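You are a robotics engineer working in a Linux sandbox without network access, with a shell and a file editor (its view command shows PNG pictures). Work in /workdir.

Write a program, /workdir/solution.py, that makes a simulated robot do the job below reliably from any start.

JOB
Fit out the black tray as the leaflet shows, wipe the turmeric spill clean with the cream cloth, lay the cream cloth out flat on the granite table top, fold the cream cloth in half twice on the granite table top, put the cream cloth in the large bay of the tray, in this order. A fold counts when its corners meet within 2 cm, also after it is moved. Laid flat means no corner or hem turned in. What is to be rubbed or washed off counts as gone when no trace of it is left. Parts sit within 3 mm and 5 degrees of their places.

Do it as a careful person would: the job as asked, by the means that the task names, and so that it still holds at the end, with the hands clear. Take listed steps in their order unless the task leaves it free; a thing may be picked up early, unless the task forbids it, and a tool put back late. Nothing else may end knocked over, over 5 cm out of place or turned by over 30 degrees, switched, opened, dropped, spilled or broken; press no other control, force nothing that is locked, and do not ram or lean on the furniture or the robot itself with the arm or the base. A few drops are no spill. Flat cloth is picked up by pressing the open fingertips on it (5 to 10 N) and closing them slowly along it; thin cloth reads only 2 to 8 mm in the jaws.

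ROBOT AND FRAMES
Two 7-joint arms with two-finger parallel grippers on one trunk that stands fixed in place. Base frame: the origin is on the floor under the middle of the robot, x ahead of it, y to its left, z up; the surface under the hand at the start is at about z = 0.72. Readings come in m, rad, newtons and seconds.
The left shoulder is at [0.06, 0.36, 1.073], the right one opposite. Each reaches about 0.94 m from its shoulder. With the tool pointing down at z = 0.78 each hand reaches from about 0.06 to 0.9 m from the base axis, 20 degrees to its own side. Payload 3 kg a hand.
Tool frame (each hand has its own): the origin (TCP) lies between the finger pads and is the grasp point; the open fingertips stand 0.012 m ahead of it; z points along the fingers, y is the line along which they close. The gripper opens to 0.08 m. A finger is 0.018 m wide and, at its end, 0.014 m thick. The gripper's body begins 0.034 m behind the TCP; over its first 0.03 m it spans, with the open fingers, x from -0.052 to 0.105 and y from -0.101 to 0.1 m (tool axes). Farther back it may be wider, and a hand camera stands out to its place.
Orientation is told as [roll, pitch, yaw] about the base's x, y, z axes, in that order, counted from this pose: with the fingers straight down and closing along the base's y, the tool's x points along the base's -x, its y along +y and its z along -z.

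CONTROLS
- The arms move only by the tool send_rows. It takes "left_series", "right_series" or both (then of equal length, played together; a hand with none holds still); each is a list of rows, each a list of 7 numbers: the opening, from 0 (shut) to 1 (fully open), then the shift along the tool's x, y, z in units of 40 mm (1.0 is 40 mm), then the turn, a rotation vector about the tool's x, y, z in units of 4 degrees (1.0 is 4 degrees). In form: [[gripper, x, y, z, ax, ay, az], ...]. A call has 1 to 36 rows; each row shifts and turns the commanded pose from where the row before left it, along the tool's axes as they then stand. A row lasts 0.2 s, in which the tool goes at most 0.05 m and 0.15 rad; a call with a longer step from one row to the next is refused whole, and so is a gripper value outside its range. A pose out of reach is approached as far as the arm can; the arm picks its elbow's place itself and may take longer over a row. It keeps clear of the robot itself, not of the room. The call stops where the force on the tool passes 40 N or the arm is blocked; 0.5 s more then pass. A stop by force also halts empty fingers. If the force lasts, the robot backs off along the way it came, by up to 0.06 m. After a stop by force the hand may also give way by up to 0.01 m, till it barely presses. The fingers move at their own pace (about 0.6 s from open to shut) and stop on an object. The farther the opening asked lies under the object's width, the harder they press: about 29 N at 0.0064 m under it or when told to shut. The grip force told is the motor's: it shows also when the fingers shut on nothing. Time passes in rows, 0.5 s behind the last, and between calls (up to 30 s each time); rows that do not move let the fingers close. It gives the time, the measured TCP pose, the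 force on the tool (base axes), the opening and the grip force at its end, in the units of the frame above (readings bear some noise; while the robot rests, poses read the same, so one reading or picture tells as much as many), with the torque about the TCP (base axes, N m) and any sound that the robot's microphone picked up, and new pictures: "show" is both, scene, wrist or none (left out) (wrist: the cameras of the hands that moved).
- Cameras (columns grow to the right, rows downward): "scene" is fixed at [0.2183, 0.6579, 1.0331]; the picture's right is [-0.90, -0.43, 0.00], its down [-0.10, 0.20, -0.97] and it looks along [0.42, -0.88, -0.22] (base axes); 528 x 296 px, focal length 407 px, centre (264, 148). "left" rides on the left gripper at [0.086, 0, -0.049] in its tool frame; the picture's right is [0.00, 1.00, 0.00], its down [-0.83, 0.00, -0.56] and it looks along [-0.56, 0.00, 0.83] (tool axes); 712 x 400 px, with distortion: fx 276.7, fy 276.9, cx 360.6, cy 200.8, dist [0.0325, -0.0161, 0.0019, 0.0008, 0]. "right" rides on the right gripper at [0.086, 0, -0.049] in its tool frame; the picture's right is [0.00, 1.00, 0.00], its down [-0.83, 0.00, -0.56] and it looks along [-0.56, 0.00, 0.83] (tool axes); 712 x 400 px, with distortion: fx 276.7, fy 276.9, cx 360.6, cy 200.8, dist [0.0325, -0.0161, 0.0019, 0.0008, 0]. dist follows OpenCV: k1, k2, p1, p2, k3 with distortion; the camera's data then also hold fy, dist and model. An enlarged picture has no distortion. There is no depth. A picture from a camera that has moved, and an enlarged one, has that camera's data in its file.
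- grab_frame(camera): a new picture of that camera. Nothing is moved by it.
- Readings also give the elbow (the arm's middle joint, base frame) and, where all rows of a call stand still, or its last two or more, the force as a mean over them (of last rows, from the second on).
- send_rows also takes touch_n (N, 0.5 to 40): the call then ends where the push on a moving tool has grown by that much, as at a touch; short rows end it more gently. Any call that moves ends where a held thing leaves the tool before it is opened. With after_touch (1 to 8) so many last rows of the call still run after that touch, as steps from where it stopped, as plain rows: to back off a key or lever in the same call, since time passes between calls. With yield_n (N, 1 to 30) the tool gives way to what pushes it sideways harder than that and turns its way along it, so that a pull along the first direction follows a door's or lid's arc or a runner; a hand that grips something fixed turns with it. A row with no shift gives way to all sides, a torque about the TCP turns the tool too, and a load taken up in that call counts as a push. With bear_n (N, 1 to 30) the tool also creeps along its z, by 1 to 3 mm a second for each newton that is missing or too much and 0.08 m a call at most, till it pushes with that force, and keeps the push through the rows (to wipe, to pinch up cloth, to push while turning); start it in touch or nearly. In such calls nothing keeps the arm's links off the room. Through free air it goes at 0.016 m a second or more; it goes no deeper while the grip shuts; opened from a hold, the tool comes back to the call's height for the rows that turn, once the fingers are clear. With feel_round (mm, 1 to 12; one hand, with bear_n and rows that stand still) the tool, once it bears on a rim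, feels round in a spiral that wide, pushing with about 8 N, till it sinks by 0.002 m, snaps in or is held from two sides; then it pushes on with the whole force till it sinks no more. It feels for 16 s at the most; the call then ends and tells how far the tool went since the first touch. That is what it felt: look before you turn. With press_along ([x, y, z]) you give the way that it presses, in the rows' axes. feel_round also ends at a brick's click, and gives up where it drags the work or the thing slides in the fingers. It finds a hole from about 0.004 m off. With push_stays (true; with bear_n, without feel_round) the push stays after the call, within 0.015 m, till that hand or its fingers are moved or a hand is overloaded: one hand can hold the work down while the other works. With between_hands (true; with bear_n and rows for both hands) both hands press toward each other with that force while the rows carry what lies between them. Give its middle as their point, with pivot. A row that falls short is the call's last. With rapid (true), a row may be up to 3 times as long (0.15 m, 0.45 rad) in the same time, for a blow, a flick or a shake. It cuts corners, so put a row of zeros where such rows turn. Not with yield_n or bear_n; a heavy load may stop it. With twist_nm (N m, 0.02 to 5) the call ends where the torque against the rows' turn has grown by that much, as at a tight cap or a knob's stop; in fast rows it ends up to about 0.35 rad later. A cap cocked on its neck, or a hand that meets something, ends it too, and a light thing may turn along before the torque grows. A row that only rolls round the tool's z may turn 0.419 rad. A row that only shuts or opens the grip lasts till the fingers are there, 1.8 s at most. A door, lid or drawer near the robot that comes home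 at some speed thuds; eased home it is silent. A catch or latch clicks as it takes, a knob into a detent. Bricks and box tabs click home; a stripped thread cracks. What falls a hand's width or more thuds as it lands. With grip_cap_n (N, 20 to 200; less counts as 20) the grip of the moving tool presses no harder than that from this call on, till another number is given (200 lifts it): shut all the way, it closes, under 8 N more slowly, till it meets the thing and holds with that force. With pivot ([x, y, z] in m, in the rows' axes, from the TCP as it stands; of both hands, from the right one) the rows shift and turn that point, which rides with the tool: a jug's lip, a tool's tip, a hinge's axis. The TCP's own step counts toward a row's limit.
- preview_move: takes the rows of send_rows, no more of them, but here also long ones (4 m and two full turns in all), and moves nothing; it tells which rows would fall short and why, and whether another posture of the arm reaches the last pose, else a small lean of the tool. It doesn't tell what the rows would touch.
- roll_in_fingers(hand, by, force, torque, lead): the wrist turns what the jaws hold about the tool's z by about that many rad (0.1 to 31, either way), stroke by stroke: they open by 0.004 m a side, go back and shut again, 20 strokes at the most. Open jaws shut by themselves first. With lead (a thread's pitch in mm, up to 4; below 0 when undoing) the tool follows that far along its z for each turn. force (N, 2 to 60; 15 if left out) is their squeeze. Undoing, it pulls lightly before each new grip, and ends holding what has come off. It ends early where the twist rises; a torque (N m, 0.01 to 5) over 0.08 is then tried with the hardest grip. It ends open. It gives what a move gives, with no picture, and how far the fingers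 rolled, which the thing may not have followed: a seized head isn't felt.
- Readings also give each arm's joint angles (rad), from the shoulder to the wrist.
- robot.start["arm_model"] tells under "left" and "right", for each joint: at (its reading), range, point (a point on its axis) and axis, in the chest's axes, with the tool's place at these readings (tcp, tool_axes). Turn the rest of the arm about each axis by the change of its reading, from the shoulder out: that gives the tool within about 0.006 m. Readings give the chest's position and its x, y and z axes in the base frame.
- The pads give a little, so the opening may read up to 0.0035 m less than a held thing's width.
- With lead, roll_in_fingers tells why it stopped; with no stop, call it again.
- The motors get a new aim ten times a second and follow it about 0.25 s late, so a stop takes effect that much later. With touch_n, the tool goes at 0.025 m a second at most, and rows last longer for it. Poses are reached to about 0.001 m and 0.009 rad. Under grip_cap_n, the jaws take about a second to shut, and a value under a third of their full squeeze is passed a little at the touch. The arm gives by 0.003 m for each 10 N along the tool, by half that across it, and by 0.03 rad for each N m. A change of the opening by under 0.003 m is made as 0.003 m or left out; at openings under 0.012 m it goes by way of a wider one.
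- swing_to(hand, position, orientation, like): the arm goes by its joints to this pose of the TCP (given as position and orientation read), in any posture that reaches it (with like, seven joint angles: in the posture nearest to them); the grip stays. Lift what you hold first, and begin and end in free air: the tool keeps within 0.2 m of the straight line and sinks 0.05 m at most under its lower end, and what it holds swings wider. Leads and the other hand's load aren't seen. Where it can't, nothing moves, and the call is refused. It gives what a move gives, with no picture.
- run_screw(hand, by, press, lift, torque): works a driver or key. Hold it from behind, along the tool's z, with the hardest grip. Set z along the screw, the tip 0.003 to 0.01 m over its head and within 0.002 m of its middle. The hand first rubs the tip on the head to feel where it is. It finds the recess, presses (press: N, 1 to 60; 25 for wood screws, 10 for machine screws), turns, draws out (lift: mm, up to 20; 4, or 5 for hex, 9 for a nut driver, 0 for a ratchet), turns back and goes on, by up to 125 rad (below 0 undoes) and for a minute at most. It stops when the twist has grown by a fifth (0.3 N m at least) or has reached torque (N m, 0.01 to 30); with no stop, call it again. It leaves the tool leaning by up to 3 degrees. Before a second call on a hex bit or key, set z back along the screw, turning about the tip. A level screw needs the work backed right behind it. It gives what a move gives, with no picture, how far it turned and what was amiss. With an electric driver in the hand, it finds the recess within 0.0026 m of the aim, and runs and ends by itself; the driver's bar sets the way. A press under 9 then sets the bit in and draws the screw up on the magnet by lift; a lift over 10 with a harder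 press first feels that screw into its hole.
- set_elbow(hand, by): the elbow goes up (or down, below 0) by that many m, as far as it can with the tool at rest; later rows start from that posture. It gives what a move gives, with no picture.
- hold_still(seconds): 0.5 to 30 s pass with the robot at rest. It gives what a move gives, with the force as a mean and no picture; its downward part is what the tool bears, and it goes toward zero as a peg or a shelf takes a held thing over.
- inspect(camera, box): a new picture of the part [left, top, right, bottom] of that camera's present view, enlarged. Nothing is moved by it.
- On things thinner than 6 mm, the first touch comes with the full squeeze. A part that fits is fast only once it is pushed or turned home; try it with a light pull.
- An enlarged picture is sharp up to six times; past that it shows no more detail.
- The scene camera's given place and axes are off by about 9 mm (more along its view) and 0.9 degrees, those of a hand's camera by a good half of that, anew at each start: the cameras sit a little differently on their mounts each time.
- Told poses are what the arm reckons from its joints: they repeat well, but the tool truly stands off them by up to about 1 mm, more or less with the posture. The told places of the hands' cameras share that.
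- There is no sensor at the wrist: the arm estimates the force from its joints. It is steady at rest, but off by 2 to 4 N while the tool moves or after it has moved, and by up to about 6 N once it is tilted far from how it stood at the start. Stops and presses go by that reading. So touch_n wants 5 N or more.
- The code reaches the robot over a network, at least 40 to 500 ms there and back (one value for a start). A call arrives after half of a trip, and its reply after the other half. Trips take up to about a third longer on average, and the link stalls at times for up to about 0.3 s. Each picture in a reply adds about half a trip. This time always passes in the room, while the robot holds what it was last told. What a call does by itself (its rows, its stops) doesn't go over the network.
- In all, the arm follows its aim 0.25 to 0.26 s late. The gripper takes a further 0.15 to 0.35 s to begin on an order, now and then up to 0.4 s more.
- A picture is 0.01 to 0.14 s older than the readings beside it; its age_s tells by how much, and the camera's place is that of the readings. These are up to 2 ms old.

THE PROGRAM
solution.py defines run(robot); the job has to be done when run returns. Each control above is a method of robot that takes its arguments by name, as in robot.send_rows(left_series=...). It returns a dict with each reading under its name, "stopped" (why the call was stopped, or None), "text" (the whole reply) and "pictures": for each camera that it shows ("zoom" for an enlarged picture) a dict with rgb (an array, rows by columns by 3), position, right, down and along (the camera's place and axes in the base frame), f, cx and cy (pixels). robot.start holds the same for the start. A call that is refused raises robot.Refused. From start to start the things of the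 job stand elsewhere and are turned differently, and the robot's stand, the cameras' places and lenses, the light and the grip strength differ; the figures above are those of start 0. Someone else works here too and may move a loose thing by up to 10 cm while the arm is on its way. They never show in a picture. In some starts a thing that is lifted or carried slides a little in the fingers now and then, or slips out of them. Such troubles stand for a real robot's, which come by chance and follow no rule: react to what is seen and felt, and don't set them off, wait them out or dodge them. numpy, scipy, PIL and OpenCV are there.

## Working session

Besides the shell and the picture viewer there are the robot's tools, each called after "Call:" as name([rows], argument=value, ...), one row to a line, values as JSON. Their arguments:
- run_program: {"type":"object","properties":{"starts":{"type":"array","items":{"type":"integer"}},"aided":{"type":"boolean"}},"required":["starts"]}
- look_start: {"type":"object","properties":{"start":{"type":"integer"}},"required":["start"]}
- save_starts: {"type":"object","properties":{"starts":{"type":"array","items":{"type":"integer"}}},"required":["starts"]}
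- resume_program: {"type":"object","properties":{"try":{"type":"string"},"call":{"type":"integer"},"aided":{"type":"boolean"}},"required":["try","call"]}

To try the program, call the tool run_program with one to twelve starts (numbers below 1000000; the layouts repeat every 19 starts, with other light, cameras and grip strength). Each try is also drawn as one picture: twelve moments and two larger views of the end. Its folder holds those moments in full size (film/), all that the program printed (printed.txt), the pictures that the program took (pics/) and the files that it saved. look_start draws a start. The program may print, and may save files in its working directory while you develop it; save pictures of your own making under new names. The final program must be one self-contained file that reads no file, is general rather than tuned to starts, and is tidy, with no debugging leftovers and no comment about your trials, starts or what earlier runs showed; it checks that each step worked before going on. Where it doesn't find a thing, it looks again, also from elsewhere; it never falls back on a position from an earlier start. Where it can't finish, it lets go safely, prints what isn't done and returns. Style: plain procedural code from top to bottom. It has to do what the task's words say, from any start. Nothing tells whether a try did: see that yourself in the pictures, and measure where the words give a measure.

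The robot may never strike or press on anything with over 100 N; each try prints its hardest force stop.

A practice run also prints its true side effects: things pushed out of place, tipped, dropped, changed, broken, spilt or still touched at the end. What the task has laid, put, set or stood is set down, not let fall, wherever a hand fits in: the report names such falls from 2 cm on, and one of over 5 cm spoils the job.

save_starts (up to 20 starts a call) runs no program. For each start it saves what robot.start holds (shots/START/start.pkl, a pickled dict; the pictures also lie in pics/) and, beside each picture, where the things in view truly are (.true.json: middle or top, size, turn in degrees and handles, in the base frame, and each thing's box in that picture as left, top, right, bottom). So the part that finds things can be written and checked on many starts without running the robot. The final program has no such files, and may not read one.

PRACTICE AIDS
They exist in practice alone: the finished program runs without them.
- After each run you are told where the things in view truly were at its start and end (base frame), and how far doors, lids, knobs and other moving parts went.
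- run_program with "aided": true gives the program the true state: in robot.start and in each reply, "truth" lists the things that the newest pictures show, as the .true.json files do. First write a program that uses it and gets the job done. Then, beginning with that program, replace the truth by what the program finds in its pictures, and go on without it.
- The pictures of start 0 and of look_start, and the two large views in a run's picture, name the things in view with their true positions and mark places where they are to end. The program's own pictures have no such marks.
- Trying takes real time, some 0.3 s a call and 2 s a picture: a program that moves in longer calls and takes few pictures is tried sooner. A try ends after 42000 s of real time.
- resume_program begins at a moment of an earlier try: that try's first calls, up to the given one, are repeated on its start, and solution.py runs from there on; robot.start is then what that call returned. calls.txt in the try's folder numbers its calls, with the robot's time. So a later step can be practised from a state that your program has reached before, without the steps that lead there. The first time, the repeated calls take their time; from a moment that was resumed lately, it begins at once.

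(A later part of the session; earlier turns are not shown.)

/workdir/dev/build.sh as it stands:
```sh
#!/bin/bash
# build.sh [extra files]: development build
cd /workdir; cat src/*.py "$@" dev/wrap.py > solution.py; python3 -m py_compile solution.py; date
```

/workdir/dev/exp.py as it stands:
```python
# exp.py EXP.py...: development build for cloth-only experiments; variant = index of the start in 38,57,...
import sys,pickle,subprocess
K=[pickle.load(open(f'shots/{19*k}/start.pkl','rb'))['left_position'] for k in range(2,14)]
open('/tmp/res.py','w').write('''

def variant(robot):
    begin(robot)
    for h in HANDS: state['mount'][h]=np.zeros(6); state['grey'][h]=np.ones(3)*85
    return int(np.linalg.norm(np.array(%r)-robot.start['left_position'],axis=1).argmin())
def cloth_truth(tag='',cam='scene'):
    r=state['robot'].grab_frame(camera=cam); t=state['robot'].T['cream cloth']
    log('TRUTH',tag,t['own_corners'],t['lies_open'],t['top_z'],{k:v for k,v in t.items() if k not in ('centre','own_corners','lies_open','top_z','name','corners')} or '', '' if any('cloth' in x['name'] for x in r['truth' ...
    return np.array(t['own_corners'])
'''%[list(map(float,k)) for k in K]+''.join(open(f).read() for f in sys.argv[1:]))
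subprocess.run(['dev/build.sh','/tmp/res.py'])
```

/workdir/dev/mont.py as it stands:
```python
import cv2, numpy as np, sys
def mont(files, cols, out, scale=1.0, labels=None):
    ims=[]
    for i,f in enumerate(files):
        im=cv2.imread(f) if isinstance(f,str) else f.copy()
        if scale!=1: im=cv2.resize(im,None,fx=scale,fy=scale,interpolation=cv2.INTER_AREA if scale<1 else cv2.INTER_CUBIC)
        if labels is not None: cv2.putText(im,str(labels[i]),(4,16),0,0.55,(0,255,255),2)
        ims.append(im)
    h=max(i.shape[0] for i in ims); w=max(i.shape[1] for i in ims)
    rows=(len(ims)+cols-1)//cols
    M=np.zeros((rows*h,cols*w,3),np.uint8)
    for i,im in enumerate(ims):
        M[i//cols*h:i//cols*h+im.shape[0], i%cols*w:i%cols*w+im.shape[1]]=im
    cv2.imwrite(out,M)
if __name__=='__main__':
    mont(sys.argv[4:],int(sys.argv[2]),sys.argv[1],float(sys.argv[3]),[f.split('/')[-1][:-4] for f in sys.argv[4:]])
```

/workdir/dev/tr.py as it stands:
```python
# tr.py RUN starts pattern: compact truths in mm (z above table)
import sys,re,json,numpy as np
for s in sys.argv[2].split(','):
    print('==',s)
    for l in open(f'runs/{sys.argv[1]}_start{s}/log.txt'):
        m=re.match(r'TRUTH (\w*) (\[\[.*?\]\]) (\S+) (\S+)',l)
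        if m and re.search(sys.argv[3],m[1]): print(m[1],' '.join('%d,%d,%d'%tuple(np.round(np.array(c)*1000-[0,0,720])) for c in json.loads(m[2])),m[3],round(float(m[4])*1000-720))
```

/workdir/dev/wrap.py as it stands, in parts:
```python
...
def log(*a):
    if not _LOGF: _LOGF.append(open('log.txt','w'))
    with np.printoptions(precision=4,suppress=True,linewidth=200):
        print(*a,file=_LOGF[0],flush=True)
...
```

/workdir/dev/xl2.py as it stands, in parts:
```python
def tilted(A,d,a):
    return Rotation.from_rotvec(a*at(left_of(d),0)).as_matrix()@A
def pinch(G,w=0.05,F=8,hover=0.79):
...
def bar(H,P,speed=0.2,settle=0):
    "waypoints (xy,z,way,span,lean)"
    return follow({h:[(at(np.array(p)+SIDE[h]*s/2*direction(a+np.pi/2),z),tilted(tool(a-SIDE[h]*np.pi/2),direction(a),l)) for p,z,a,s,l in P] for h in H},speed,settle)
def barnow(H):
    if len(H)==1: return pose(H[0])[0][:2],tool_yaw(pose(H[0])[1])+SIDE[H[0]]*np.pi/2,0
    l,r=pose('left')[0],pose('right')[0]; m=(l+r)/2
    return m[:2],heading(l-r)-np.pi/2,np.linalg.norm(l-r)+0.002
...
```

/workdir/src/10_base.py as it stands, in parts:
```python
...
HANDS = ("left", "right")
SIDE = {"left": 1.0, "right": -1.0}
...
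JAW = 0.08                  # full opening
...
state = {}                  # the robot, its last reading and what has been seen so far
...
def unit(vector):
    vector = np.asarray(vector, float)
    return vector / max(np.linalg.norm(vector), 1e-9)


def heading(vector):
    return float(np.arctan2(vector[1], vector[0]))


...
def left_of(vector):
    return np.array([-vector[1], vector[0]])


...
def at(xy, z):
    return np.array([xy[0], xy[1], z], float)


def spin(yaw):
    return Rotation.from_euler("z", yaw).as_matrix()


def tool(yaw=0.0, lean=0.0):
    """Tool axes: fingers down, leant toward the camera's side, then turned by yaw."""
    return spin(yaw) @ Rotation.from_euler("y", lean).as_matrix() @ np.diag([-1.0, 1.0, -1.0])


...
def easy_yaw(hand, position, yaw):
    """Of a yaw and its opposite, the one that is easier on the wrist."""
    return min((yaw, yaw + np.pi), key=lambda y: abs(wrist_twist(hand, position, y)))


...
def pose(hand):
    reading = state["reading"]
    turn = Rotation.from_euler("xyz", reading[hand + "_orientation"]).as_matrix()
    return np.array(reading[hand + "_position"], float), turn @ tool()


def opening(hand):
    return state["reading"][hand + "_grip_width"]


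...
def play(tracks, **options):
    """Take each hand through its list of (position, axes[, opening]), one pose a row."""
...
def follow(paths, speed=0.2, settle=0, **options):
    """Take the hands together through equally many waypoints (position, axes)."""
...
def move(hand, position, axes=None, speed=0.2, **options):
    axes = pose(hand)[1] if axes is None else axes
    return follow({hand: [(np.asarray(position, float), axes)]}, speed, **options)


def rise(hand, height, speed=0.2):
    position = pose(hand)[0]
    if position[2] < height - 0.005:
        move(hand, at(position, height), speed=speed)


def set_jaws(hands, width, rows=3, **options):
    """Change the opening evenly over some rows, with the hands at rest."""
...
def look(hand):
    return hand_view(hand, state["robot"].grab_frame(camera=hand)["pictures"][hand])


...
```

View /workdir/view/a.png

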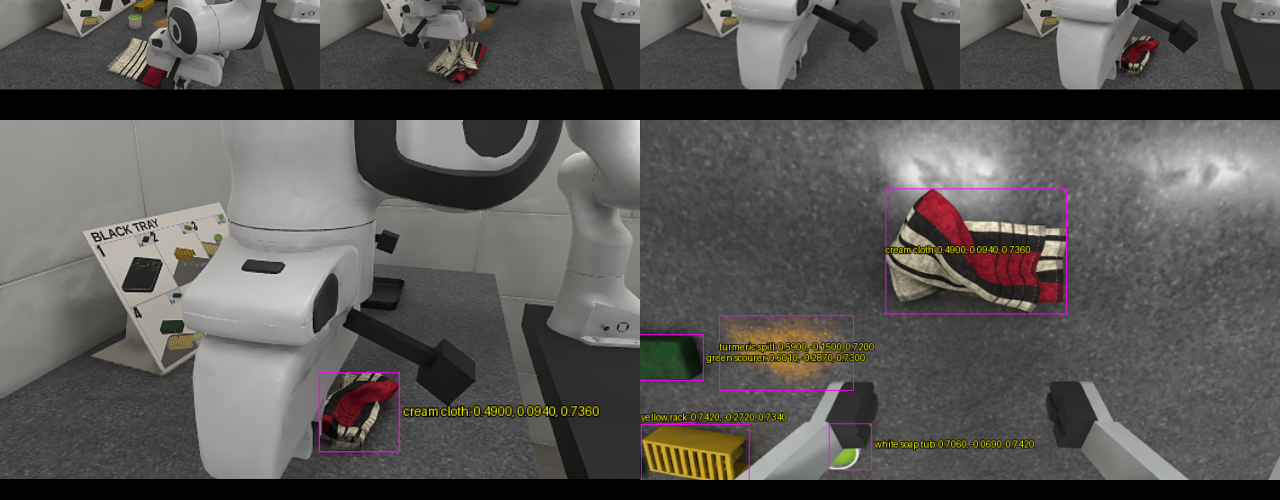

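```bash
cd /workdir; grep -n -B1 "TRUTH turned" runs/019_start209/log.txt | cut -c1-100; cat >> dev/xl2.py <<'EOF'
def wedge_grip(h,tip,out,a=0.025):
    "camera outside the corner, looking in along the bisector"
    return tip-a*out,tool(heading(-out))
def close_anchored(G,F=8,step=0.006):
    "G: hand -> direction toward the finger that stays"
    for _ in range(3):
        n=int(np.ceil(max(opening(h) for h in G)/step))+1
        T={h:[(pose(h)[0]+at(d,0)*opening(h)/2*np.clip((i-0.5)/n,0,1),pose(h)[1],opening(h)*max(0,1-i/n)) for i in range(1,n+3)] for h,d in G.items()}
        if play(T,bear_n=F): break
    log('WIDTH',*[opening(h) for h in G])
def land(G,w,F=8,hover=0.79,z=0.738):
    for h in G: state['grip'][h]=w; rise(h,hover)
    follow({h:[(at(p,hover),A)] for h,(p,A) in G.items()})
    follow({h:[(at(p,z),A)] for h,(p,A) in G.items()},speed=0.08,settle=1)
    play({h:[(at(p,pose(h)[0][2]),A)]*6 for h,(p,A) in G.items()},bear_n=F)
def strip():
    c=cloth_truth('start')[:,:2]; n,f=(c[1]+c[2])/2,(c[0]+c[3])/2
    if n[0]>f[0]: n,f=f,n
    d=unit(f-n); return n,f,d,left_of(d)
def both(tag):
    look('right'); return cloth_truth(tag,'left')[:,:2]
def final(f,tag='end'):
    for h in HANDS: rise(h,0.82); state['grip'][h]=JAW
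    follow({'left':[(at(f+[0.0,-0.04],0.86),tool(0,0.3))],'right':[(np.array([0.42,-0.22,0.9]),tool(1.2))]},settle=1); return cloth_truth(tag,'left')[:,:2]
EOF
cat > dev/y1.py <<'EOF'
def run(robot):
    variant(robot); n,f,d,e=strip(); a=0.025
    G={'left':wedge_grip('left',n,unit(e-d),a),'right':wedge_grip('right',n-0.168*e,unit(-e-d),a)}
    pinch(G,0.08); c=both('pinched'); f=(c[1]+c[2])/2
    E={'left':wedge_grip('left',f,unit(e+d),a),'right':wedge_grip('right',f-0.168*e,unit(-e+d),a)}
    P={h:[(at(G[h][0]+(E[h][0]-G[h][0])*u,0.735+z),spin(-SIDE[h]*u*np.pi/2)@G[h][1]) for u,z in ((0.1,0.04),(0.3,0.08),(0.55,0.09),(0.8,0.06),(1,0.015))] for h in HANDS}
    follow({h:P[h][:2] for h in HANDS},0.12); both('up')
    follow({h:P[h][2:] for h in HANDS},0.12,settle=1); both('laid')
    set_jaws(HANDS,0.06,rows=1); follow({h:[(at(pose(h)[0],0.79),pose(h)[1])] for h in HANDS},0.1); both('rel')
    final(f)
EOF
python dev/exp.py dev/xl2.py dev/y1.py; cat > dev/r.sh <<'EOF'
#!/bin/bash
# r.sh: summary of the newest resumed run
d=$(ls -d runs/* | tail -1); r=${d#runs/}; echo $r; python dev/tr.py ${r%%_*} ${r#*start} . | tail -n +2; grep -E "WIDTH|stopped in|reach|Error|NOTE" $d/log.txt | sed 's/.*stopped in/stopped in/; s/; the commanded.*//' | cut -c1-200
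EOF
chmod +x dev/r.sh; cat > dev/all.py <<'EOF'
# all.py RUN cols W [crop]: every hand picture of a resumed run
import sys,glob,cv2,os; sys.path.insert(0,'dev')
from mont import mont
a=sys.argv; ims=[];L=[]
for r in a[1].split(','):
  fs=sorted(glob.glob(f'runs/{r}_*/pics/*_left*.png')+glob.glob(f'runs/{r}_*/pics/*_right*.png'),key=lambda f:int(os.path.basename(f).split('_')[0]))
  for f in fs:
    if os.path.basename(f).startswith('000'): continue
    im=cv2.imread(f)[::-1,::-1]
    x0,y0,x1,y1=map(int,a[4:8]) if len(a)>4 else (130,0,590,300); im=im[y0:y1,x0:x1]
    W=int(a[3]); ims.append(cv2.resize(im,(W,W*im.shape[0]//im.shape[1]),interpolation=cv2.INTER_AREA)); L.append(r+' '+os.path.basename(f)[:5])
mont(ims,int(a[2]),'view/a.png',1,L)
EOF
```

```text
57-  #46 grab_frame scene
58:TRUTH turned [[0.428, 0.252, 0.725], [0.697, 0.208, 0.721], [0.698, 0.213, 0.725], [0.424, 0.251,
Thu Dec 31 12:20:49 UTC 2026
```

Call:
resume_program(try="019_start209", call=46, aided=true)

```text
start 209: the program ran to its end; ended at 134 s after 21 calls; force stops 2, the hardest at 42 N; side effects: none; picture: runs/020_start209/film.png
truly, at the start (base frame, m): yellow rack middle [0.742, -0.272, 0.734], turned -100.0 degrees; white soap tub middle [0.706, -0.069, 0.742], turned -57.0 degrees; green scourer middle [0.601, -0.287, 0.73], turned 88.0 degrees; cream cloth middle [0.582, 0.195, 0.725], its own corners [[0.594, 0.227, 0.725], [0.382, 0.143, 0.724], [0.515, 0.233, 0.722], [0.785, 0.244, 0.721]], 57% lying open; turmeric spill middle [0.59, -0.15, 0.72], turned -90.0 degrees; granite table top top [0.65, -0.15, 0.72], turned -90.0 degrees; large bay of the tray top [0.603, -0.485, 0.724], turned -90.0 degrees; black tray middle [0.645, -0.485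, 0.733], turned -90.0 degrees
truly, at the end (base frame, m): yellow rack middle [0.742, -0.272, 0.734], turned -100.0 degrees; white soap tub middle [0.706, -0.069, 0.742], turned -57.0 degrees; green scourer middle [0.601, -0.287, 0.73], turned 88.0 degrees; cream cloth middle [0.628, 0.138, 0.731], its own corners [[0.67, 0.181, 0.733], [0.709, 0.211, 0.721], [0.705, 0.219, 0.725], [0.67, 0.223, 0.737]], 28% lying open; turmeric spill middle [0.59, -0.15, 0.72], turned -90.0 degrees; granite table top top [0.65, -0.15, 0.72], turned -90.0 degrees; large bay of the tray top [0.603, -0.485, 0.724], turned -90.0 degrees; leaflet middle [0.934, -0.135, 0.853], turned -96.0 degrees; black tray middle [0.645, -0.485, 0.733], turned -90.0 degrees
```

```bash
cd /workdir; dev/r.sh; python dev/all.py 020 4 420
```

```text
020_start209
start 428,252,5 697,208,1 698,213,5 424,251,10 0.52 19
pinched 430,261,1 686,220,1 683,229,5 435,250,17 0.48 24
up 426,261,1 690,218,1 687,227,6 453,248,41 0.49 41
laid 664,199,5 702,227,1 698,235,4 681,231,31 0.27 49
rel 670,181,13 709,211,1 705,219,5 670,223,17 0.28 50
end 670,181,13 709,211,1 705,219,5 670,223,17 0.28 50
stopped in row 3 (left hand): the force on the tool passed its limit at 42 N (the readings are from after the stop) (hand on the other arm)
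WIDTH 0.0048 0.0011
stopped in row 3 (right hand): the force on the tool passed its limit at 41 N (the readings are from after the stop) (hand on the other arm)
```

View /workdir/view/a.png

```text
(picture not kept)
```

```bash
cd /workdir; cat > dev/y2.py <<'EOF'
def run(robot):
    variant(robot); n,f,d,e=strip(); move('left',(0.45,0.25,0.85),tool(-1.57))
    G={};D={}
    for h,p,i in (('left',n,d),('right',f,-d)):
        if KIND=='end': q=p+A_*i-0.022*e; A=tool(heading(d)-SIDE[h]*np.pi/2); D[h]=i
        if KIND=='wedge': q=p+A_*unit(i-e); A=tool(heading(i-e)+(h=='right')*np.pi); D[h]=left_of(unit(i-e))
        G[h]=(q,tilted(A,D[h],-ROLL))
    land(G,W,F_,z=0.738+0.05*abs(ROLL))
    close_anchored({h:D[h]*ANCHOR for h in HANDS},F_,STEP); cloth_truth('pinched')
    follow({h:[(at(pose(h)[0],0.8),pose(h)[1])] for h in HANDS},0.1); both('up')
EOF
cat > dev/v.sh <<'EOF'
#!/bin/bash
# v.sh FILE 'params': build an experiment with parameters
echo "KIND='end';W=0.078;A_=0.04;ROLL=0;F_=8;ANCHOR=0;STEP=0.006;$2" > /tmp/p.py; python dev/exp.py dev/xl2.py /tmp/p.py dev/$1.py >/dev/null
EOF
chmod +x dev/v.sh; dev/v.sh y2 'A_=0.048'
```

```text
(no output)
```

Call:
resume_program(try="019_start209", call=46, aided=true)

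```text
start 209: the program ran to its end; ended at 116 s after 10 calls; force stops 1, the hardest at 50 N; side effects: none; picture: runs/021_start209/film.png
truly, at the start (base frame, m): yellow rack middle [0.742, -0.272, 0.734], turned -100.0 degrees; white soap tub middle [0.706, -0.069, 0.742], turned -57.0 degrees; green scourer middle [0.601, -0.287, 0.73], turned 88.0 degrees; cream cloth middle [0.582, 0.195, 0.725], its own corners [[0.594, 0.227, 0.725], [0.382, 0.143, 0.724], [0.515, 0.233, 0.722], [0.785, 0.244, 0.721]], 57% lying open; turmeric spill middle [0.59, -0.15, 0.72], turned -90.0 degrees; granite table top top [0.65, -0.15, 0.72], turned -90.0 degrees; large bay of the tray top [0.603, -0.485, 0.724], turned -90.0 degrees; black tray middle [0.645, -0.485, 0.733], turned -90.0 degrees
truly, at the end (base frame, m): white soap tub middle [0.706, -0.069, 0.742], turned -57.0 degrees; cream cloth middle [0.559, 0.148, 0.722], its own corners [[0.432, 0.253, 0.725], [0.701, 0.209, 0.721], [0.702, 0.215, 0.725], [0.429, 0.252, 0.73]], 51% lying open; leaflet middle [0.934, -0.135, 0.853], turned -96.0 degrees
```

```bash
cd /workdir; dev/r.sh; dev/v.sh y2 'W=0.06;A_=0.02;ROLL=0.035;ANCHOR=1'
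```

```text
021_start209
start 428,252,5 697,208,1 698,213,5 424,251,10 0.52 19
pinched 434,253,3 699,209,1 699,216,4 431,252,8 0.5 19
up 432,253,5 701,209,1 702,215,5 429,252,10 0.51 19
  #3 100.5 send_  L [0.4712, 0.2261, 0.7906] [-0.007, -0.032, -1.691] F[1.3, 10.0, 0.2] w0.0798 R [0.6324, 0.1619, 0.7961] [0.0, -0.021, 1.423] F[-0.6, -11.5, -0.3] w0.0778  right hand out of reach, a
  #4 102.2 send_  L [0.4724, 0.2288, 0.771] [-0.009, -0.038, -1.672] F[7.6, 16.7, 0.3] w0.0798 R [0.6363, 0.171, 0.7768] [-0.009, -0.04, 1.447] F[-6.3, -17.4, 0.6] w0.0778  right hand out of reach, ap
stopped in row 2 (right hand): the force on the tool passed its limit at 50 N (the readings are from after the stop) (hand on the other arm)
WIDTH 0.0 0.0
```

Call:
resume_program(try="019_start209", call=46, aided=true)

```text
start 209: the program ran to its end; ended at 107 s after 11 calls; force stops 0; side effects: none; picture: runs/022_start209/film.png
truly, at the start (base frame, m): yellow rack middle [0.742, -0.272, 0.734], turned -100.0 degrees; white soap tub middle [0.706, -0.069, 0.742], turned -57.0 degrees; green scourer middle [0.601, -0.287, 0.73], turned 88.0 degrees; cream cloth middle [0.582, 0.195, 0.725], its own corners [[0.594, 0.227, 0.725], [0.382, 0.143, 0.724], [0.515, 0.233, 0.722], [0.785, 0.244, 0.721]], 57% lying open; turmeric spill middle [0.59, -0.15, 0.72], turned -90.0 degrees; granite table top top [0.65, -0.15, 0.72], turned -90.0 degrees; large bay of the tray top [0.603, -0.485, 0.724], turned -90.0 degrees; black tray middle [0.645, -0.485, 0.733], turned -90.0 degrees
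truly, at the end (base frame, m): white soap tub middle [0.706, -0.069, 0.742], turned -57.0 degrees; cream cloth middle [0.553, 0.146, 0.723], its own corners [[0.428, 0.252, 0.725], [0.697, 0.208, 0.721], [0.698, 0.213, 0.725], [0.424, 0.251, 0.73]], 52% lying open; turmeric spill middle [0.59, -0.15, 0.72], turned -90.0 degrees; leaflet middle [0.934, -0.135, 0.853], turned -96.0 degrees
```

```bash
cd /workdir; dev/r.sh; dev/v.sh y2 'KIND="wedge";A_=0.028'
```

```text
022_start209
start 428,252,5 697,208,1 698,213,5 424,251,10 0.52 19
pinched 428,252,5 697,208,1 698,213,5 424,251,10 0.52 19
up 428,252,5 697,208,1 698,213,5 424,251,10 0.52 19
  #3 100.1 send_  L [0.4421, 0.2267, 0.7905] [0.031, 0.002, -1.717] F[-0.5, 0.9, 0.5] w0.0599 R [0.6604, 0.1666, 0.7943] [0.037, 0.002, 1.405] F[-0.1, 0.0, 0.0] w0.0594  right hand out of reach, appro
  #4 100.9 send_  L [0.4428, 0.2265, 0.7786] [0.031, 0.002, -1.717] F[0.3, 0.6, 0.7] w0.0599 R [0.6599, 0.1676, 0.7923] [0.037, 0.0, 1.405] F[-0.1, -0.2, 0.5] w0.0594  right hand out of reach, approac
  #5 101.7 send_ {'bear_n': 8} L [0.4426, 0.2272, 0.7754] [0.035, -0.007, -1.726] F[-0.3, 0.0, 1.0] w0.0599 R [0.66, 0.1673, 0.7916] [0.037, 0.002, 1.405] F[-0.2, -0.2, 0.2] w0.0594  right hand out of
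  #6 104.5 send_ {'bear_n': 8} L [0.4603, 0.2216, 0.7539] [0.082, -0.007, -1.751] F[-33.4, 5.0, 0.8] w0.0 R [0.6456, 0.1621, 0.7666] [0.061, 0.005, 1.382] F[33.1, -4.8, -0.8] w0.0  right hand out of r
WIDTH 0.0 0.0
```

Call:
resume_program(try="019_start209", call=46, aided=true)

```text
start 209: the program ran to its end; ended at 108 s after 12 calls; force stops 0; side effects: none; picture: runs/023_start209/film.png
truly, at the start (base frame, m): yellow rack middle [0.742, -0.272, 0.734], turned -100.0 degrees; white soap tub middle [0.706, -0.069, 0.742], turned -57.0 degrees; green scourer middle [0.601, -0.287, 0.73], turned 88.0 degrees; cream cloth middle [0.582, 0.195, 0.725], its own corners [[0.594, 0.227, 0.725], [0.382, 0.143, 0.724], [0.515, 0.233, 0.722], [0.785, 0.244, 0.721]], 57% lying open; turmeric spill middle [0.59, -0.15, 0.72], turned -90.0 degrees; granite table top top [0.65, -0.15, 0.72], turned -90.0 degrees; large bay of the tray top [0.603, -0.485, 0.724], turned -90.0 degrees; black tray middle [0.645, -0.485, 0.733], turned -90.0 degrees
truly, at the end (base frame, m): yellow rack middle [0.742, -0.272, 0.734], turned -100.0 degrees; white soap tub middle [0.706, -0.069, 0.742], turned -57.0 degrees; cream cloth middle [0.553, 0.146, 0.723], its own corners [[0.428, 0.252, 0.725], [0.697, 0.208, 0.721], [0.698, 0.213, 0.725], [0.424, 0.251, 0.73]], 52% lying open; leaflet middle [0.934, -0.135, 0.853], turned -96.0 degrees
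```

```bash
cd /workdir; dev/r.sh; python dev/all.py 021,022,023 6 330 160 0 560 320
```

```text
023_start209
start 428,252,5 697,208,1 698,213,5 424,251,10 0.52 19
pinched 428,252,5 697,208,1 698,213,5 424,251,10 0.52 19
up 428,252,5 697,208,1 698,213,5 424,251,10 0.52 19
  #3 100.0 send_  L [0.4423, 0.2293, 0.7905] [-0.004, 0.002, -0.935] F[0.0, 1.3, 0.2] w0.0798 R [0.662, 0.1708, 0.7936] [-0.002, 0.005, 0.662] F[-0.3, -0.4, 0.2] w0.0778  right hand out of reach, appr
  #4 100.8 send_  L [0.443, 0.229, 0.7779] [-0.004, 0.002, -0.935] F[0.2, -0.7, 0.3] w0.0798 R [0.662, 0.1713, 0.7917] [-0.002, 0.003, 0.662] F[0.0, -0.5, 0.4] w0.0778  right hand out of reach, approa
  #5 101.6 send_ {'bear_n': 8} L [0.4428, 0.2291, 0.7753] [0.005, -0.001, -0.935] F[-0.2, 0.0, 1.1] w0.0798 R [0.6616, 0.1719, 0.7917] [-0.002, 0.001, 0.661] F[0.2, -0.6, 0.3] w0.0778  right hand out 
  #6 103.2 send_ {'bear_n': 8} L [0.4429, 0.2291, 0.7659] [0.005, -0.001, -0.935] F[0.5, 0.2, 0.2] w0.0689 R [0.6614, 0.1706, 0.7808] [-0.002, 0.001, 0.661] F[0.5, -0.8, -0.1] w0.0678  right hand out 
  #7 104.8 send_ {'bear_n': 8} L [0.4422, 0.2286, 0.7517] [0.004, 0.0, -0.935] F[0.4, 0.0, -0.8] w0.0577 R [0.6604, 0.1704, 0.7715] [-0.002, 0.0, 0.661] F[-0.1, -0.8, 0.6] w0.0577  right hand out of r
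  #8 106.2 send_ {'bear_n': 8} L [0.4429, 0.2286, 0.7405] [0.004, 0.0, -0.934] F[-0.1, 1.9, 0.2] w0.0468 R [0.659, 0.1696, 0.7645] [-0.002, 0.003, 0.661] F[-0.1, -0.7, -0.4] w0.0468  right hand out of
WIDTH 0.0468 0.0468
```

View /workdir/view/a.png

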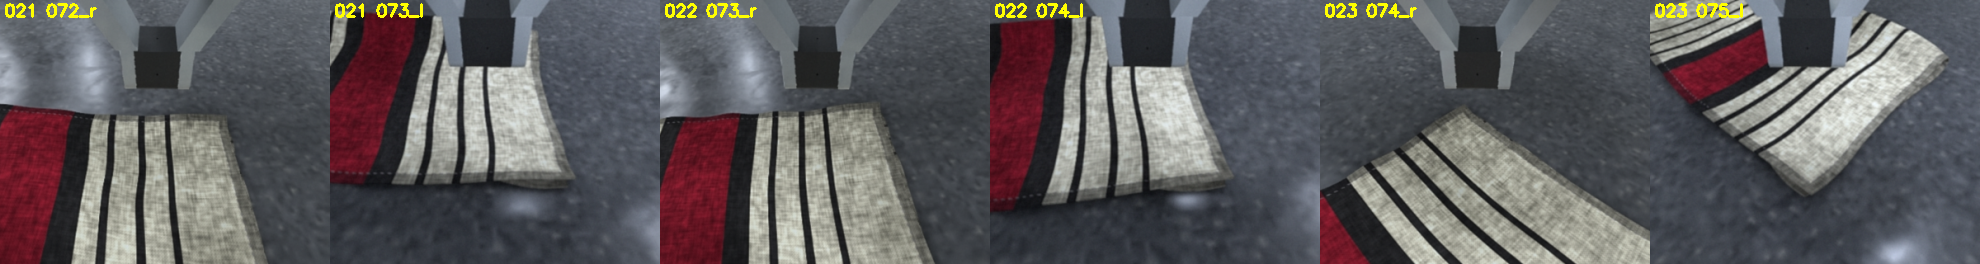

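```bash
cd /workdir; cat > dev/y2.py <<'EOF'
def run(robot):
    variant(robot); n,f,d,e=strip(); h='left'
    for k,i in (((0,3),d),((1,2),-d)):
        c=np.array(robot.T['cream cloth']['own_corners'])[:,:2]; p=c[k[0]]
        if KIND=='end': q=p+A_*i-0.022*e; A=tool(heading(d)-SIDE[h]*np.pi/2); D=i
        if KIND=='wedge': q=p+A_*unit(i-e); A=tool(heading(i-e)); D=left_of(unit(i-e))
        if KIND=='diag': D=unit(i-e); q=p+A_*D; A=tool(easy_yaw(h,q,heading(D)+np.pi/2))
        land({h:(q,tilted(A,D,-ROLL))},W,F_,z=0.738+0.05*abs(ROLL))
        close_anchored({h:D*ANCHOR},F_,STEP); cloth_truth('pinched',h)
        rise(h,0.78,0.1); cloth_truth('up',h)
        if k[0]==0: set_jaws([h],0.06,1); rise(h,0.82); robot.grab_frame(camera='scene')
EOF
sed -i 's/cut -c1-200/sed "s,.*out of reach.*,REACH," | cut -c1-140/' dev/r.sh; dev/v.sh y2 'A_=0.048'
```

```text
(no output)
```

Call:
resume_program(try="019_start209", call=46, aided=true)

```text
start 209: the program ran to its end; ended at 128 s after 18 calls; force stops 0; side effects: wd cloth is still touched; picture: runs/024_start209/film.png
truly, at the start (base frame, m): yellow rack middle [0.742, -0.272, 0.734], turned -100.0 degrees; white soap tub middle [0.706, -0.069, 0.742], turned -57.0 degrees; green scourer middle [0.601, -0.287, 0.73], turned 88.0 degrees; cream cloth middle [0.582, 0.195, 0.725], its own corners [[0.594, 0.227, 0.725], [0.382, 0.143, 0.724], [0.515, 0.233, 0.722], [0.785, 0.244, 0.721]], 57% lying open; turmeric spill middle [0.59, -0.15, 0.72], turned -90.0 degrees; granite table top top [0.65, -0.15, 0.72], turned -90.0 degrees; large bay of the tray top [0.603, -0.485, 0.724], turned -90.0 degrees; black tray middle [0.645, -0.485, 0.733], turned -90.0 degrees
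truly, at the end (base frame, m): yellow rack middle [0.742, -0.272, 0.734], turned -100.0 degrees; white soap tub middle [0.706, -0.069, 0.742], turned -57.0 degrees; green scourer middle [0.601, -0.287, 0.73], turned 88.0 degrees; cream cloth middle [0.55, 0.185, 0.736], its own corners [[0.455, 0.302, 0.723], [0.635, 0.236, 0.75], [0.627, 0.244, 0.766], [0.428, 0.285, 0.723]], 43% lying open; turmeric spill middle [0.59, -0.15, 0.72], turned -90.0 degrees; granite table top top [0.65, -0.15, 0.72], turned -90.0 degrees; large bay of the tray top [0.603, -0.485, 0.724], turned -90.0 degrees; black tray middle [0.645, -0.485, 0.733], turned -90.0 degrees
```

```bash
cd /workdir; dev/r.sh; dev/v.sh y2 'W=0.06;A_=0.02;ROLL=0.035;ANCHOR=1'
```

```text
024_start209
start 428,252,5 697,208,1 698,213,5 424,251,10 0.52 19
pinched 461,247,1 675,226,1 665,238,6 459,246,2 0.46 37
up 468,248,26 671,231,1 658,245,8 462,247,30 0.44 78
pinched 456,299,4 643,234,1 629,243,5 423,282,3 0.45 36
up 455,302,3 635,236,30 627,244,46 428,285,3 0.43 75
WIDTH 0.005
WIDTH 0.0045
```

Call:
resume_program(try="019_start209", call=46, aided=true)

```text
start 209: the program ran to its end; ended at 118 s after 18 calls; force stops 0; side effects: wd cloth is still touched; picture: runs/025_start209/film.png
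truly, at the start (base frame, m): yellow rack middle [0.742, -0.272, 0.734], turned -100.0 degrees; white soap tub middle [0.706, -0.069, 0.742], turned -57.0 degrees; green scourer middle [0.601, -0.287, 0.73], turned 88.0 degrees; cream cloth middle [0.582, 0.195, 0.725], its own corners [[0.594, 0.227, 0.725], [0.382, 0.143, 0.724], [0.515, 0.233, 0.722], [0.785, 0.244, 0.721]], 57% lying open; turmeric spill middle [0.59, -0.15, 0.72], turned -90.0 degrees; granite table top top [0.65, -0.15, 0.72], turned -90.0 degrees; large bay of the tray top [0.603, -0.485, 0.724], turned -90.0 degrees; black tray middle [0.645, -0.485, 0.733], turned -90.0 degrees
truly, at the end (base frame, m): yellow rack middle [0.742, -0.272, 0.734], turned -100.0 degrees; white soap tub middle [0.706, -0.069, 0.742], turned -57.0 degrees; green scourer middle [0.601, -0.287, 0.73], turned 88.0 degrees; cream cloth middle [0.539, 0.156, 0.731], its own corners [[0.419, 0.26, 0.724], [0.642, 0.216, 0.762], [0.648, 0.22, 0.771], [0.415, 0.255, 0.724]], 46% lying open; turmeric spill middle [0.59, -0.15, 0.72], turned -90.0 degrees; granite table top top [0.65, -0.15, 0.72], turned -90.0 degrees; large bay of the tray top [0.603, -0.485, 0.724], turned -90.0 degrees; black tray middle [0.645, -0.485, 0.733], turned -90.0 degrees; leaflet middle [0.934, -0.135, 0.853], turned -96.0 degrees
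```

```bash
cd /workdir; dev/r.sh; dev/v.sh y2 'KIND="wedge";A_=0.028'
```

```text
025_start209
start 428,252,5 697,208,1 698,213,5 424,251,10 0.52 19
pinched 475,236,14 693,210,1 694,215,6 477,243,17 0.47 34
up 474,237,56 691,210,1 692,216,5 477,244,59 0.45 76
pinched 422,260,4 645,215,2 651,219,10 417,256,4 0.47 21
up 419,260,4 642,216,42 648,220,51 415,255,4 0.46 61
WIDTH 0.0045
WIDTH 0.007
```

Call:
resume_program(try="019_start209", call=46, aided=true)

```text
start 209: the program ran to its end; ended at 132 s after 18 calls; force stops 0; side effects: wd cloth is still touched; picture: runs/026_start209/film.png
truly, at the start (base frame, m): yellow rack middle [0.742, -0.272, 0.734], turned -100.0 degrees; white soap tub middle [0.706, -0.069, 0.742], turned -57.0 degrees; green scourer middle [0.601, -0.287, 0.73], turned 88.0 degrees; cream cloth middle [0.582, 0.195, 0.725], its own corners [[0.594, 0.227, 0.725], [0.382, 0.143, 0.724], [0.515, 0.233, 0.722], [0.785, 0.244, 0.721]], 57% lying open; turmeric spill middle [0.59, -0.15, 0.72], turned -90.0 degrees; granite table top top [0.65, -0.15, 0.72], turned -90.0 degrees; large bay of the tray top [0.603, -0.485, 0.724], turned -90.0 degrees; black tray middle [0.645, -0.485, 0.733], turned -90.0 degrees
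truly, at the end (base frame, m): yellow rack middle [0.742, -0.272, 0.734], turned -100.0 degrees; white soap tub middle [0.706, -0.069, 0.742], turned -57.0 degrees; green scourer middle [0.601, -0.287, 0.73], turned 88.0 degrees; cream cloth middle [0.551, 0.167, 0.736], its own corners [[0.432, 0.269, 0.725], [0.669, 0.224, 0.771], [0.667, 0.231, 0.771], [0.433, 0.262, 0.726]], 42% lying open; turmeric spill middle [0.59, -0.15, 0.72], turned -90.0 degrees; granite table top top [0.65, -0.15, 0.72], turned -90.0 degrees; large bay of the tray top [0.603, -0.485, 0.724], turned -90.0 degrees; black tray middle [0.645, -0.485, 0.733], turned -90.0 degrees; leaflet middle [0.934, -0.135, 0.853], turned -96.0 degrees
```

```bash
cd /workdir; dev/r.sh; python dev/all.py 024,025,026 4 400 160 0 560 260
```

```text
026_start209
start 428,252,5 697,208,1 698,213,5 424,251,10 0.52 19
pinched 433,249,28 678,222,1 669,234,4 436,241,25 0.45 33
up 432,249,70 672,225,1 664,236,5 435,242,67 0.44 75
pinched 416,254,5 670,223,10 668,230,9 420,247,7 0.41 36
up 432,269,5 669,224,51 667,231,51 433,262,6 0.42 76
WIDTH 0.0048
WIDTH 0.0053
```

View /workdir/view/a.png

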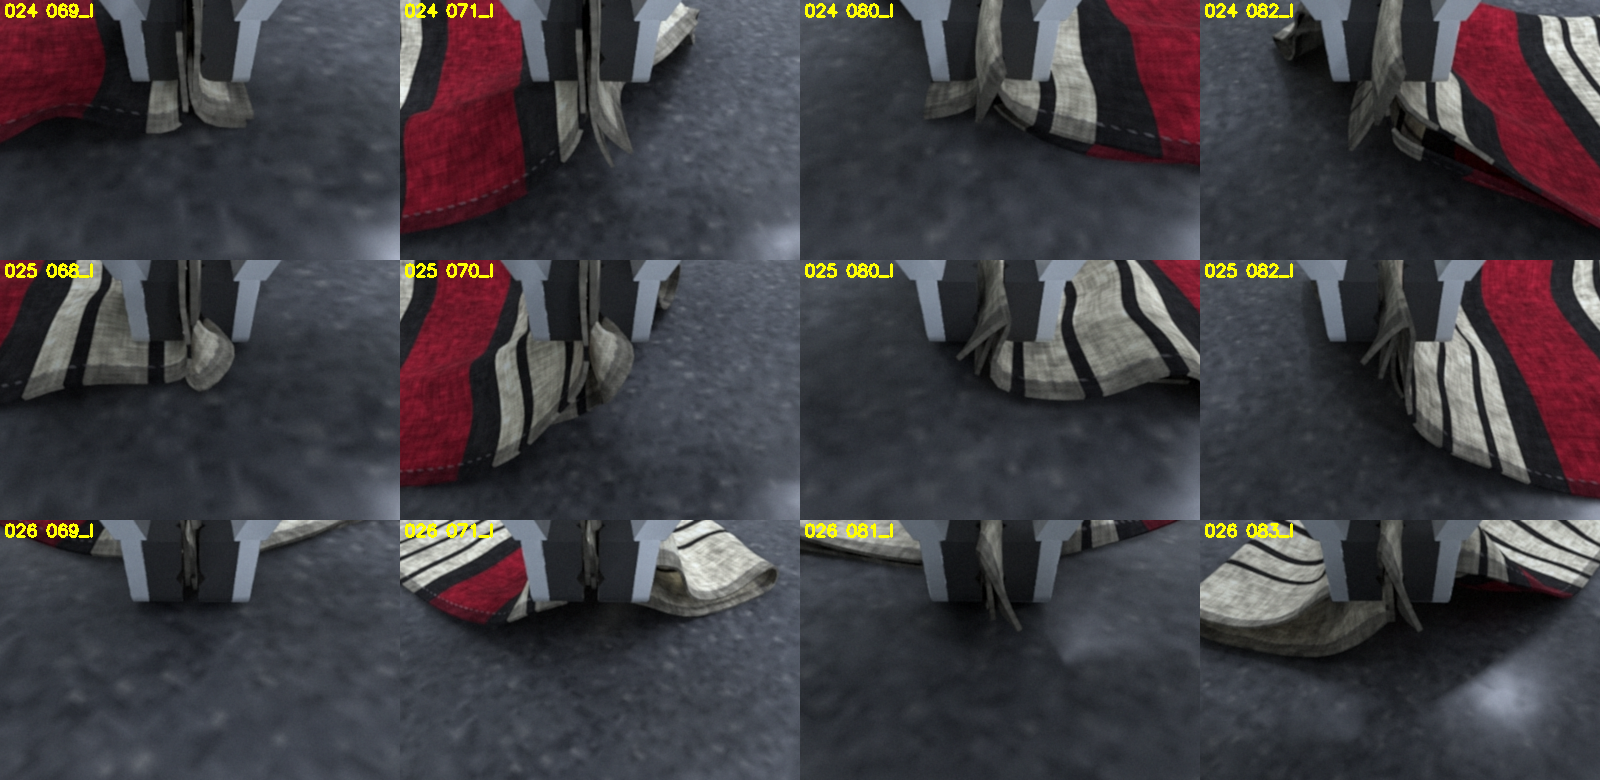

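```bash
cd /workdir; cat >> dev/xl2.py <<'EOF'
def spread(G,d,roll=0.06,F=6,n=6):
    "rear finger pins, front finger strokes by opening; G: hand -> start of the closed tips"
    G={h:(p,tilted(tool(heading(d)-SIDE[h]*np.pi/2),d,-roll)) for h,p in G.items()}
    land(G,0.0,F,z=0.74)
    play({h:[(pose(h)[0]+at(d,0)*0.04*min(1,i/n),pose(h)[1],JAW*min(1,i/n)) for i in range(1,n+3)] for h in G},bear_n=F)
    follow({h:[(pose(h)[0]+at(d*x,z),pose(h)[1]) for x,z in ((0,0.004),(0.025,0.006),(0.03,0.055))] for h in G},0.1)
def fold2(H,n,d,e,w,a,roll,lean,zend,b):
    G={h:(n+a*d-b[h]*e,tilted(tool(heading(d)-SIDE[h]*np.pi/2),d,-roll)) for h in H}
    land(G,w,8,z=0.74); close_anchored({h:d for h in H}); c=cloth_truth('pinched')[:,:2]; f=(c[1]+c[2])/2
    p,t,s=barnow(H); g=p+(f-n)-2*(a+w/2)*d+0.004*d; z=0.735; Hh=0.075
    P=[(p+(g-p)*u,zz,t,s,lean*u) for u,zz in ((0.1,z+0.45*Hh),(0.3,z+0.88*Hh),(0.55,z+Hh),(0.8,z+0.75*Hh),(1,zend))]
    bar(H,P,0.12,settle=1); cloth_truth('laid','left')
    set_jaws(H,0.08,rows=1); bar(H,[(g+0.01*d,0.8,t,s,0)],0.1); cloth_truth('rel','left')
    return f
EOF
cat > dev/y3.py <<'EOF'
def run(robot):
    variant(robot); n,f,d,e=strip(); H=HANDS if TWO else ('left',)
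    f=fold2(H,n,d,e,W,A_,ROLL,LEAN,ZEND,{'left':B_,'right':0.143})
    if OPEN=='s3': spread({'left':f-0.015*e-0.1*d,'right':f-0.14*e-0.1*d},d)
    else:
        p=f-0.078*e; a=heading(d)
        for h in HANDS: state['grip'][h]=0
        bar(HANDS,[(p-0.1*d,0.79,a,0.125,0)]); bar(HANDS,[(p-0.1*d,0.739,a,0.125,0)],0.08,settle=2)
        play({h:[(pose(h)[0]+at(0.12*d,0),pose(h)[1])]*2 for h in HANDS},rapid=True); bar(HANDS,[(p,0.79,a,0.125,0)])
    c=cloth_truth('opened','left')[:,:2]; final(c[1]-[0.04,0.03])
EOF
dev/v.sh y3 'W=0.06;A_=0.016;ROLL=0.035;TWO=1;B_=0.022;LEAN=0.6;ZEND=0.762;OPEN="s3"'
```

```text
(no output)
```

Call:
resume_program(try="019_start209", call=46, aided=true)

```text
start 209: the program ran to its end; ended at 128 s after 21 calls; force stops 0; side effects: none; picture: runs/027_start209/film.png
truly, at the start (base frame, m): yellow rack middle [0.742, -0.272, 0.734], turned -100.0 degrees; white soap tub middle [0.706, -0.069, 0.742], turned -57.0 degrees; green scourer middle [0.601, -0.287, 0.73], turned 88.0 degrees; cream cloth middle [0.582, 0.195, 0.725], its own corners [[0.594, 0.227, 0.725], [0.382, 0.143, 0.724], [0.515, 0.233, 0.722], [0.785, 0.244, 0.721]], 57% lying open; turmeric spill middle [0.59, -0.15, 0.72], turned -90.0 degrees; granite table top top [0.65, -0.15, 0.72], turned -90.0 degrees; large bay of the tray top [0.603, -0.485, 0.724], turned -90.0 degrees; black tray middle [0.645, -0.485, 0.733], turned -90.0 degrees
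truly, at the end (base frame, m): yellow rack middle [0.742, -0.272, 0.734], turned -100.0 degrees; white soap tub middle [0.706, -0.069, 0.742], turned -57.0 degrees; green scourer middle [0.601, -0.287, 0.73], turned 88.0 degrees; cream cloth middle [0.634, 0.131, 0.725], its own corners [[0.682, 0.212, 0.726], [0.721, 0.201, 0.721], [0.722, 0.207, 0.724], [0.698, 0.203, 0.736]], 30% lying open; turmeric spill middle [0.59, -0.15, 0.72], turned -90.0 degrees; granite table top top [0.65, -0.15, 0.72], turned -90.0 degrees; leaflet middle [0.934, -0.135, 0.853], turned -96.0 degrees; black tray middle [0.645, -0.485, 0.733], turned -90.0 degrees
```

```bash
cd /workdir; dev/r.sh; dev/v.sh y3 'W=0.05;A_=0.008;ROLL=0.04;TWO=0;B_=0.06;LEAN=0.6;ZEND=0.762;OPEN="s3"'
```

```text
027_start209
start 428,252,5 697,208,1 698,213,5 424,251,10 0.52 19
pinched 468,241,11 696,206,1 697,211,6 467,237,13 0.46 30
laid 643,215,40 701,207,1 702,212,5 643,209,42 0.29 62
rel 654,220,8 701,207,1 702,212,5 672,208,21 0.3 28
opened 682,212,6 721,201,1 722,207,4 698,203,16 0.3 22
end 682,212,6 721,201,1 722,207,4 698,203,16 0.3 22
WIDTH 0.009 0.0042
REACH
```

Call:
resume_program(try="019_start209", call=46, aided=true)

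```text
start 209: the program ran to its end; ended at 126 s after 21 calls; force stops 0; side effects: none; picture: runs/028_start209/film.png
truly, at the start (base frame, m): yellow rack middle [0.742, -0.272, 0.734], turned -100.0 degrees; white soap tub middle [0.706, -0.069, 0.742], turned -57.0 degrees; green scourer middle [0.601, -0.287, 0.73], turned 88.0 degrees; cream cloth middle [0.582, 0.195, 0.725], its own corners [[0.594, 0.227, 0.725], [0.382, 0.143, 0.724], [0.515, 0.233, 0.722], [0.785, 0.244, 0.721]], 57% lying open; turmeric spill middle [0.59, -0.15, 0.72], turned -90.0 degrees; granite table top top [0.65, -0.15, 0.72], turned -90.0 degrees; large bay of the tray top [0.603, -0.485, 0.724], turned -90.0 degrees; black tray middle [0.645, -0.485, 0.733], turned -90.0 degrees
truly, at the end (base frame, m): yellow rack middle [0.742, -0.272, 0.734], turned -100.0 degrees; white soap tub middle [0.706, -0.069, 0.742], turned -57.0 degrees; green scourer middle [0.601, -0.287, 0.73], turned 88.0 degrees; cream cloth middle [0.607, 0.145, 0.725], its own corners [[0.443, 0.241, 0.725], [0.713, 0.209, 0.721], [0.714, 0.214, 0.725], [0.707, 0.19, 0.724]], 40% lying open; turmeric spill middle [0.59, -0.15, 0.72], turned -90.0 degrees; granite table top top [0.65, -0.15, 0.72], turned -90.0 degrees; large bay of the tray top [0.603, -0.485, 0.724], turned -90.0 degrees; leaflet middle [0.934, -0.135, 0.853], turned -96.0 degrees; black tray middle [0.645, -0.485, 0.733], turned -90.0 degrees
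```

```bash
cd /workdir; dev/r.sh; dev/v.sh y3 'W=0.04;A_=0.004;ROLL=0.045;TWO=1;B_=0.022;LEAN=0.4;ZEND=0.757;OPEN="fast"'
```

```text
028_start209
start 428,252,5 697,208,1 698,213,5 424,251,10 0.52 19
pinched 438,246,3 689,206,1 691,212,6 431,225,15 0.47 24
laid 441,258,14 695,203,1 696,209,6 649,185,61 0.38 61
rel 436,253,8 702,202,1 704,207,4 691,193,5 0.39 36
opened 443,241,5 713,209,1 714,214,5 707,190,4 0.4 30
end 443,241,5 713,209,1 714,214,5 707,190,4 0.4 30
WIDTH 0.0028
```

Call:
resume_program(try="019_start209", call=46, aided=true)

```text
start 209: the program ran to its end; ended at 124 s after 20 calls; force stops 0; side effects: none; picture: runs/029_start209/film.png
truly, at the start (base frame, m): yellow rack middle [0.742, -0.272, 0.734], turned -100.0 degrees; white soap tub middle [0.706, -0.069, 0.742], turned -57.0 degrees; green scourer middle [0.601, -0.287, 0.73], turned 88.0 degrees; cream cloth middle [0.582, 0.195, 0.725], its own corners [[0.594, 0.227, 0.725], [0.382, 0.143, 0.724], [0.515, 0.233, 0.722], [0.785, 0.244, 0.721]], 57% lying open; turmeric spill middle [0.59, -0.15, 0.72], turned -90.0 degrees; granite table top top [0.65, -0.15, 0.72], turned -90.0 degrees; large bay of the tray top [0.603, -0.485, 0.724], turned -90.0 degrees; black tray middle [0.645, -0.485, 0.733], turned -90.0 degrees
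truly, at the end (base frame, m): yellow rack middle [0.742, -0.272, 0.734], turned -100.0 degrees; white soap tub middle [0.706, -0.069, 0.742], turned -57.0 degrees; green scourer middle [0.601, -0.287, 0.73], turned 88.0 degrees; cream cloth middle [0.718, 0.117, 0.724], its own corners [[0.73, 0.215, 0.725], [0.805, 0.2, 0.721], [0.806, 0.205, 0.725], [0.774, 0.188, 0.725]], 33% lying open; turmeric spill middle [0.59, -0.15, 0.72], turned -90.0 degrees; granite table top top [0.65, -0.15, 0.72], turned -90.0 degrees; leaflet middle [0.934, -0.135, 0.853], turned -96.0 degrees; black tray middle [0.645, -0.485, 0.733], turned -90.0 degrees
```

```bash
cd /workdir; dev/r.sh; python dev/all.py 027,028,029 4 440 130 0 590 300
```

```text
029_start209
start 428,252,5 697,208,1 698,213,5 424,251,10 0.52 19
pinched 440,248,1 704,203,1 706,208,6 448,245,14 0.5 19
laid 630,232,6 713,217,1 713,223,6 666,209,38 0.33 38
rel 630,230,7 713,217,1 713,223,5 682,205,5 0.33 37
opened 730,215,5 805,200,1 806,205,5 774,188,5 0.33 35
end 730,215,5 805,200,1 806,205,5 774,188,5 0.33 35
WIDTH 0.0062 0.0064
REACH
```

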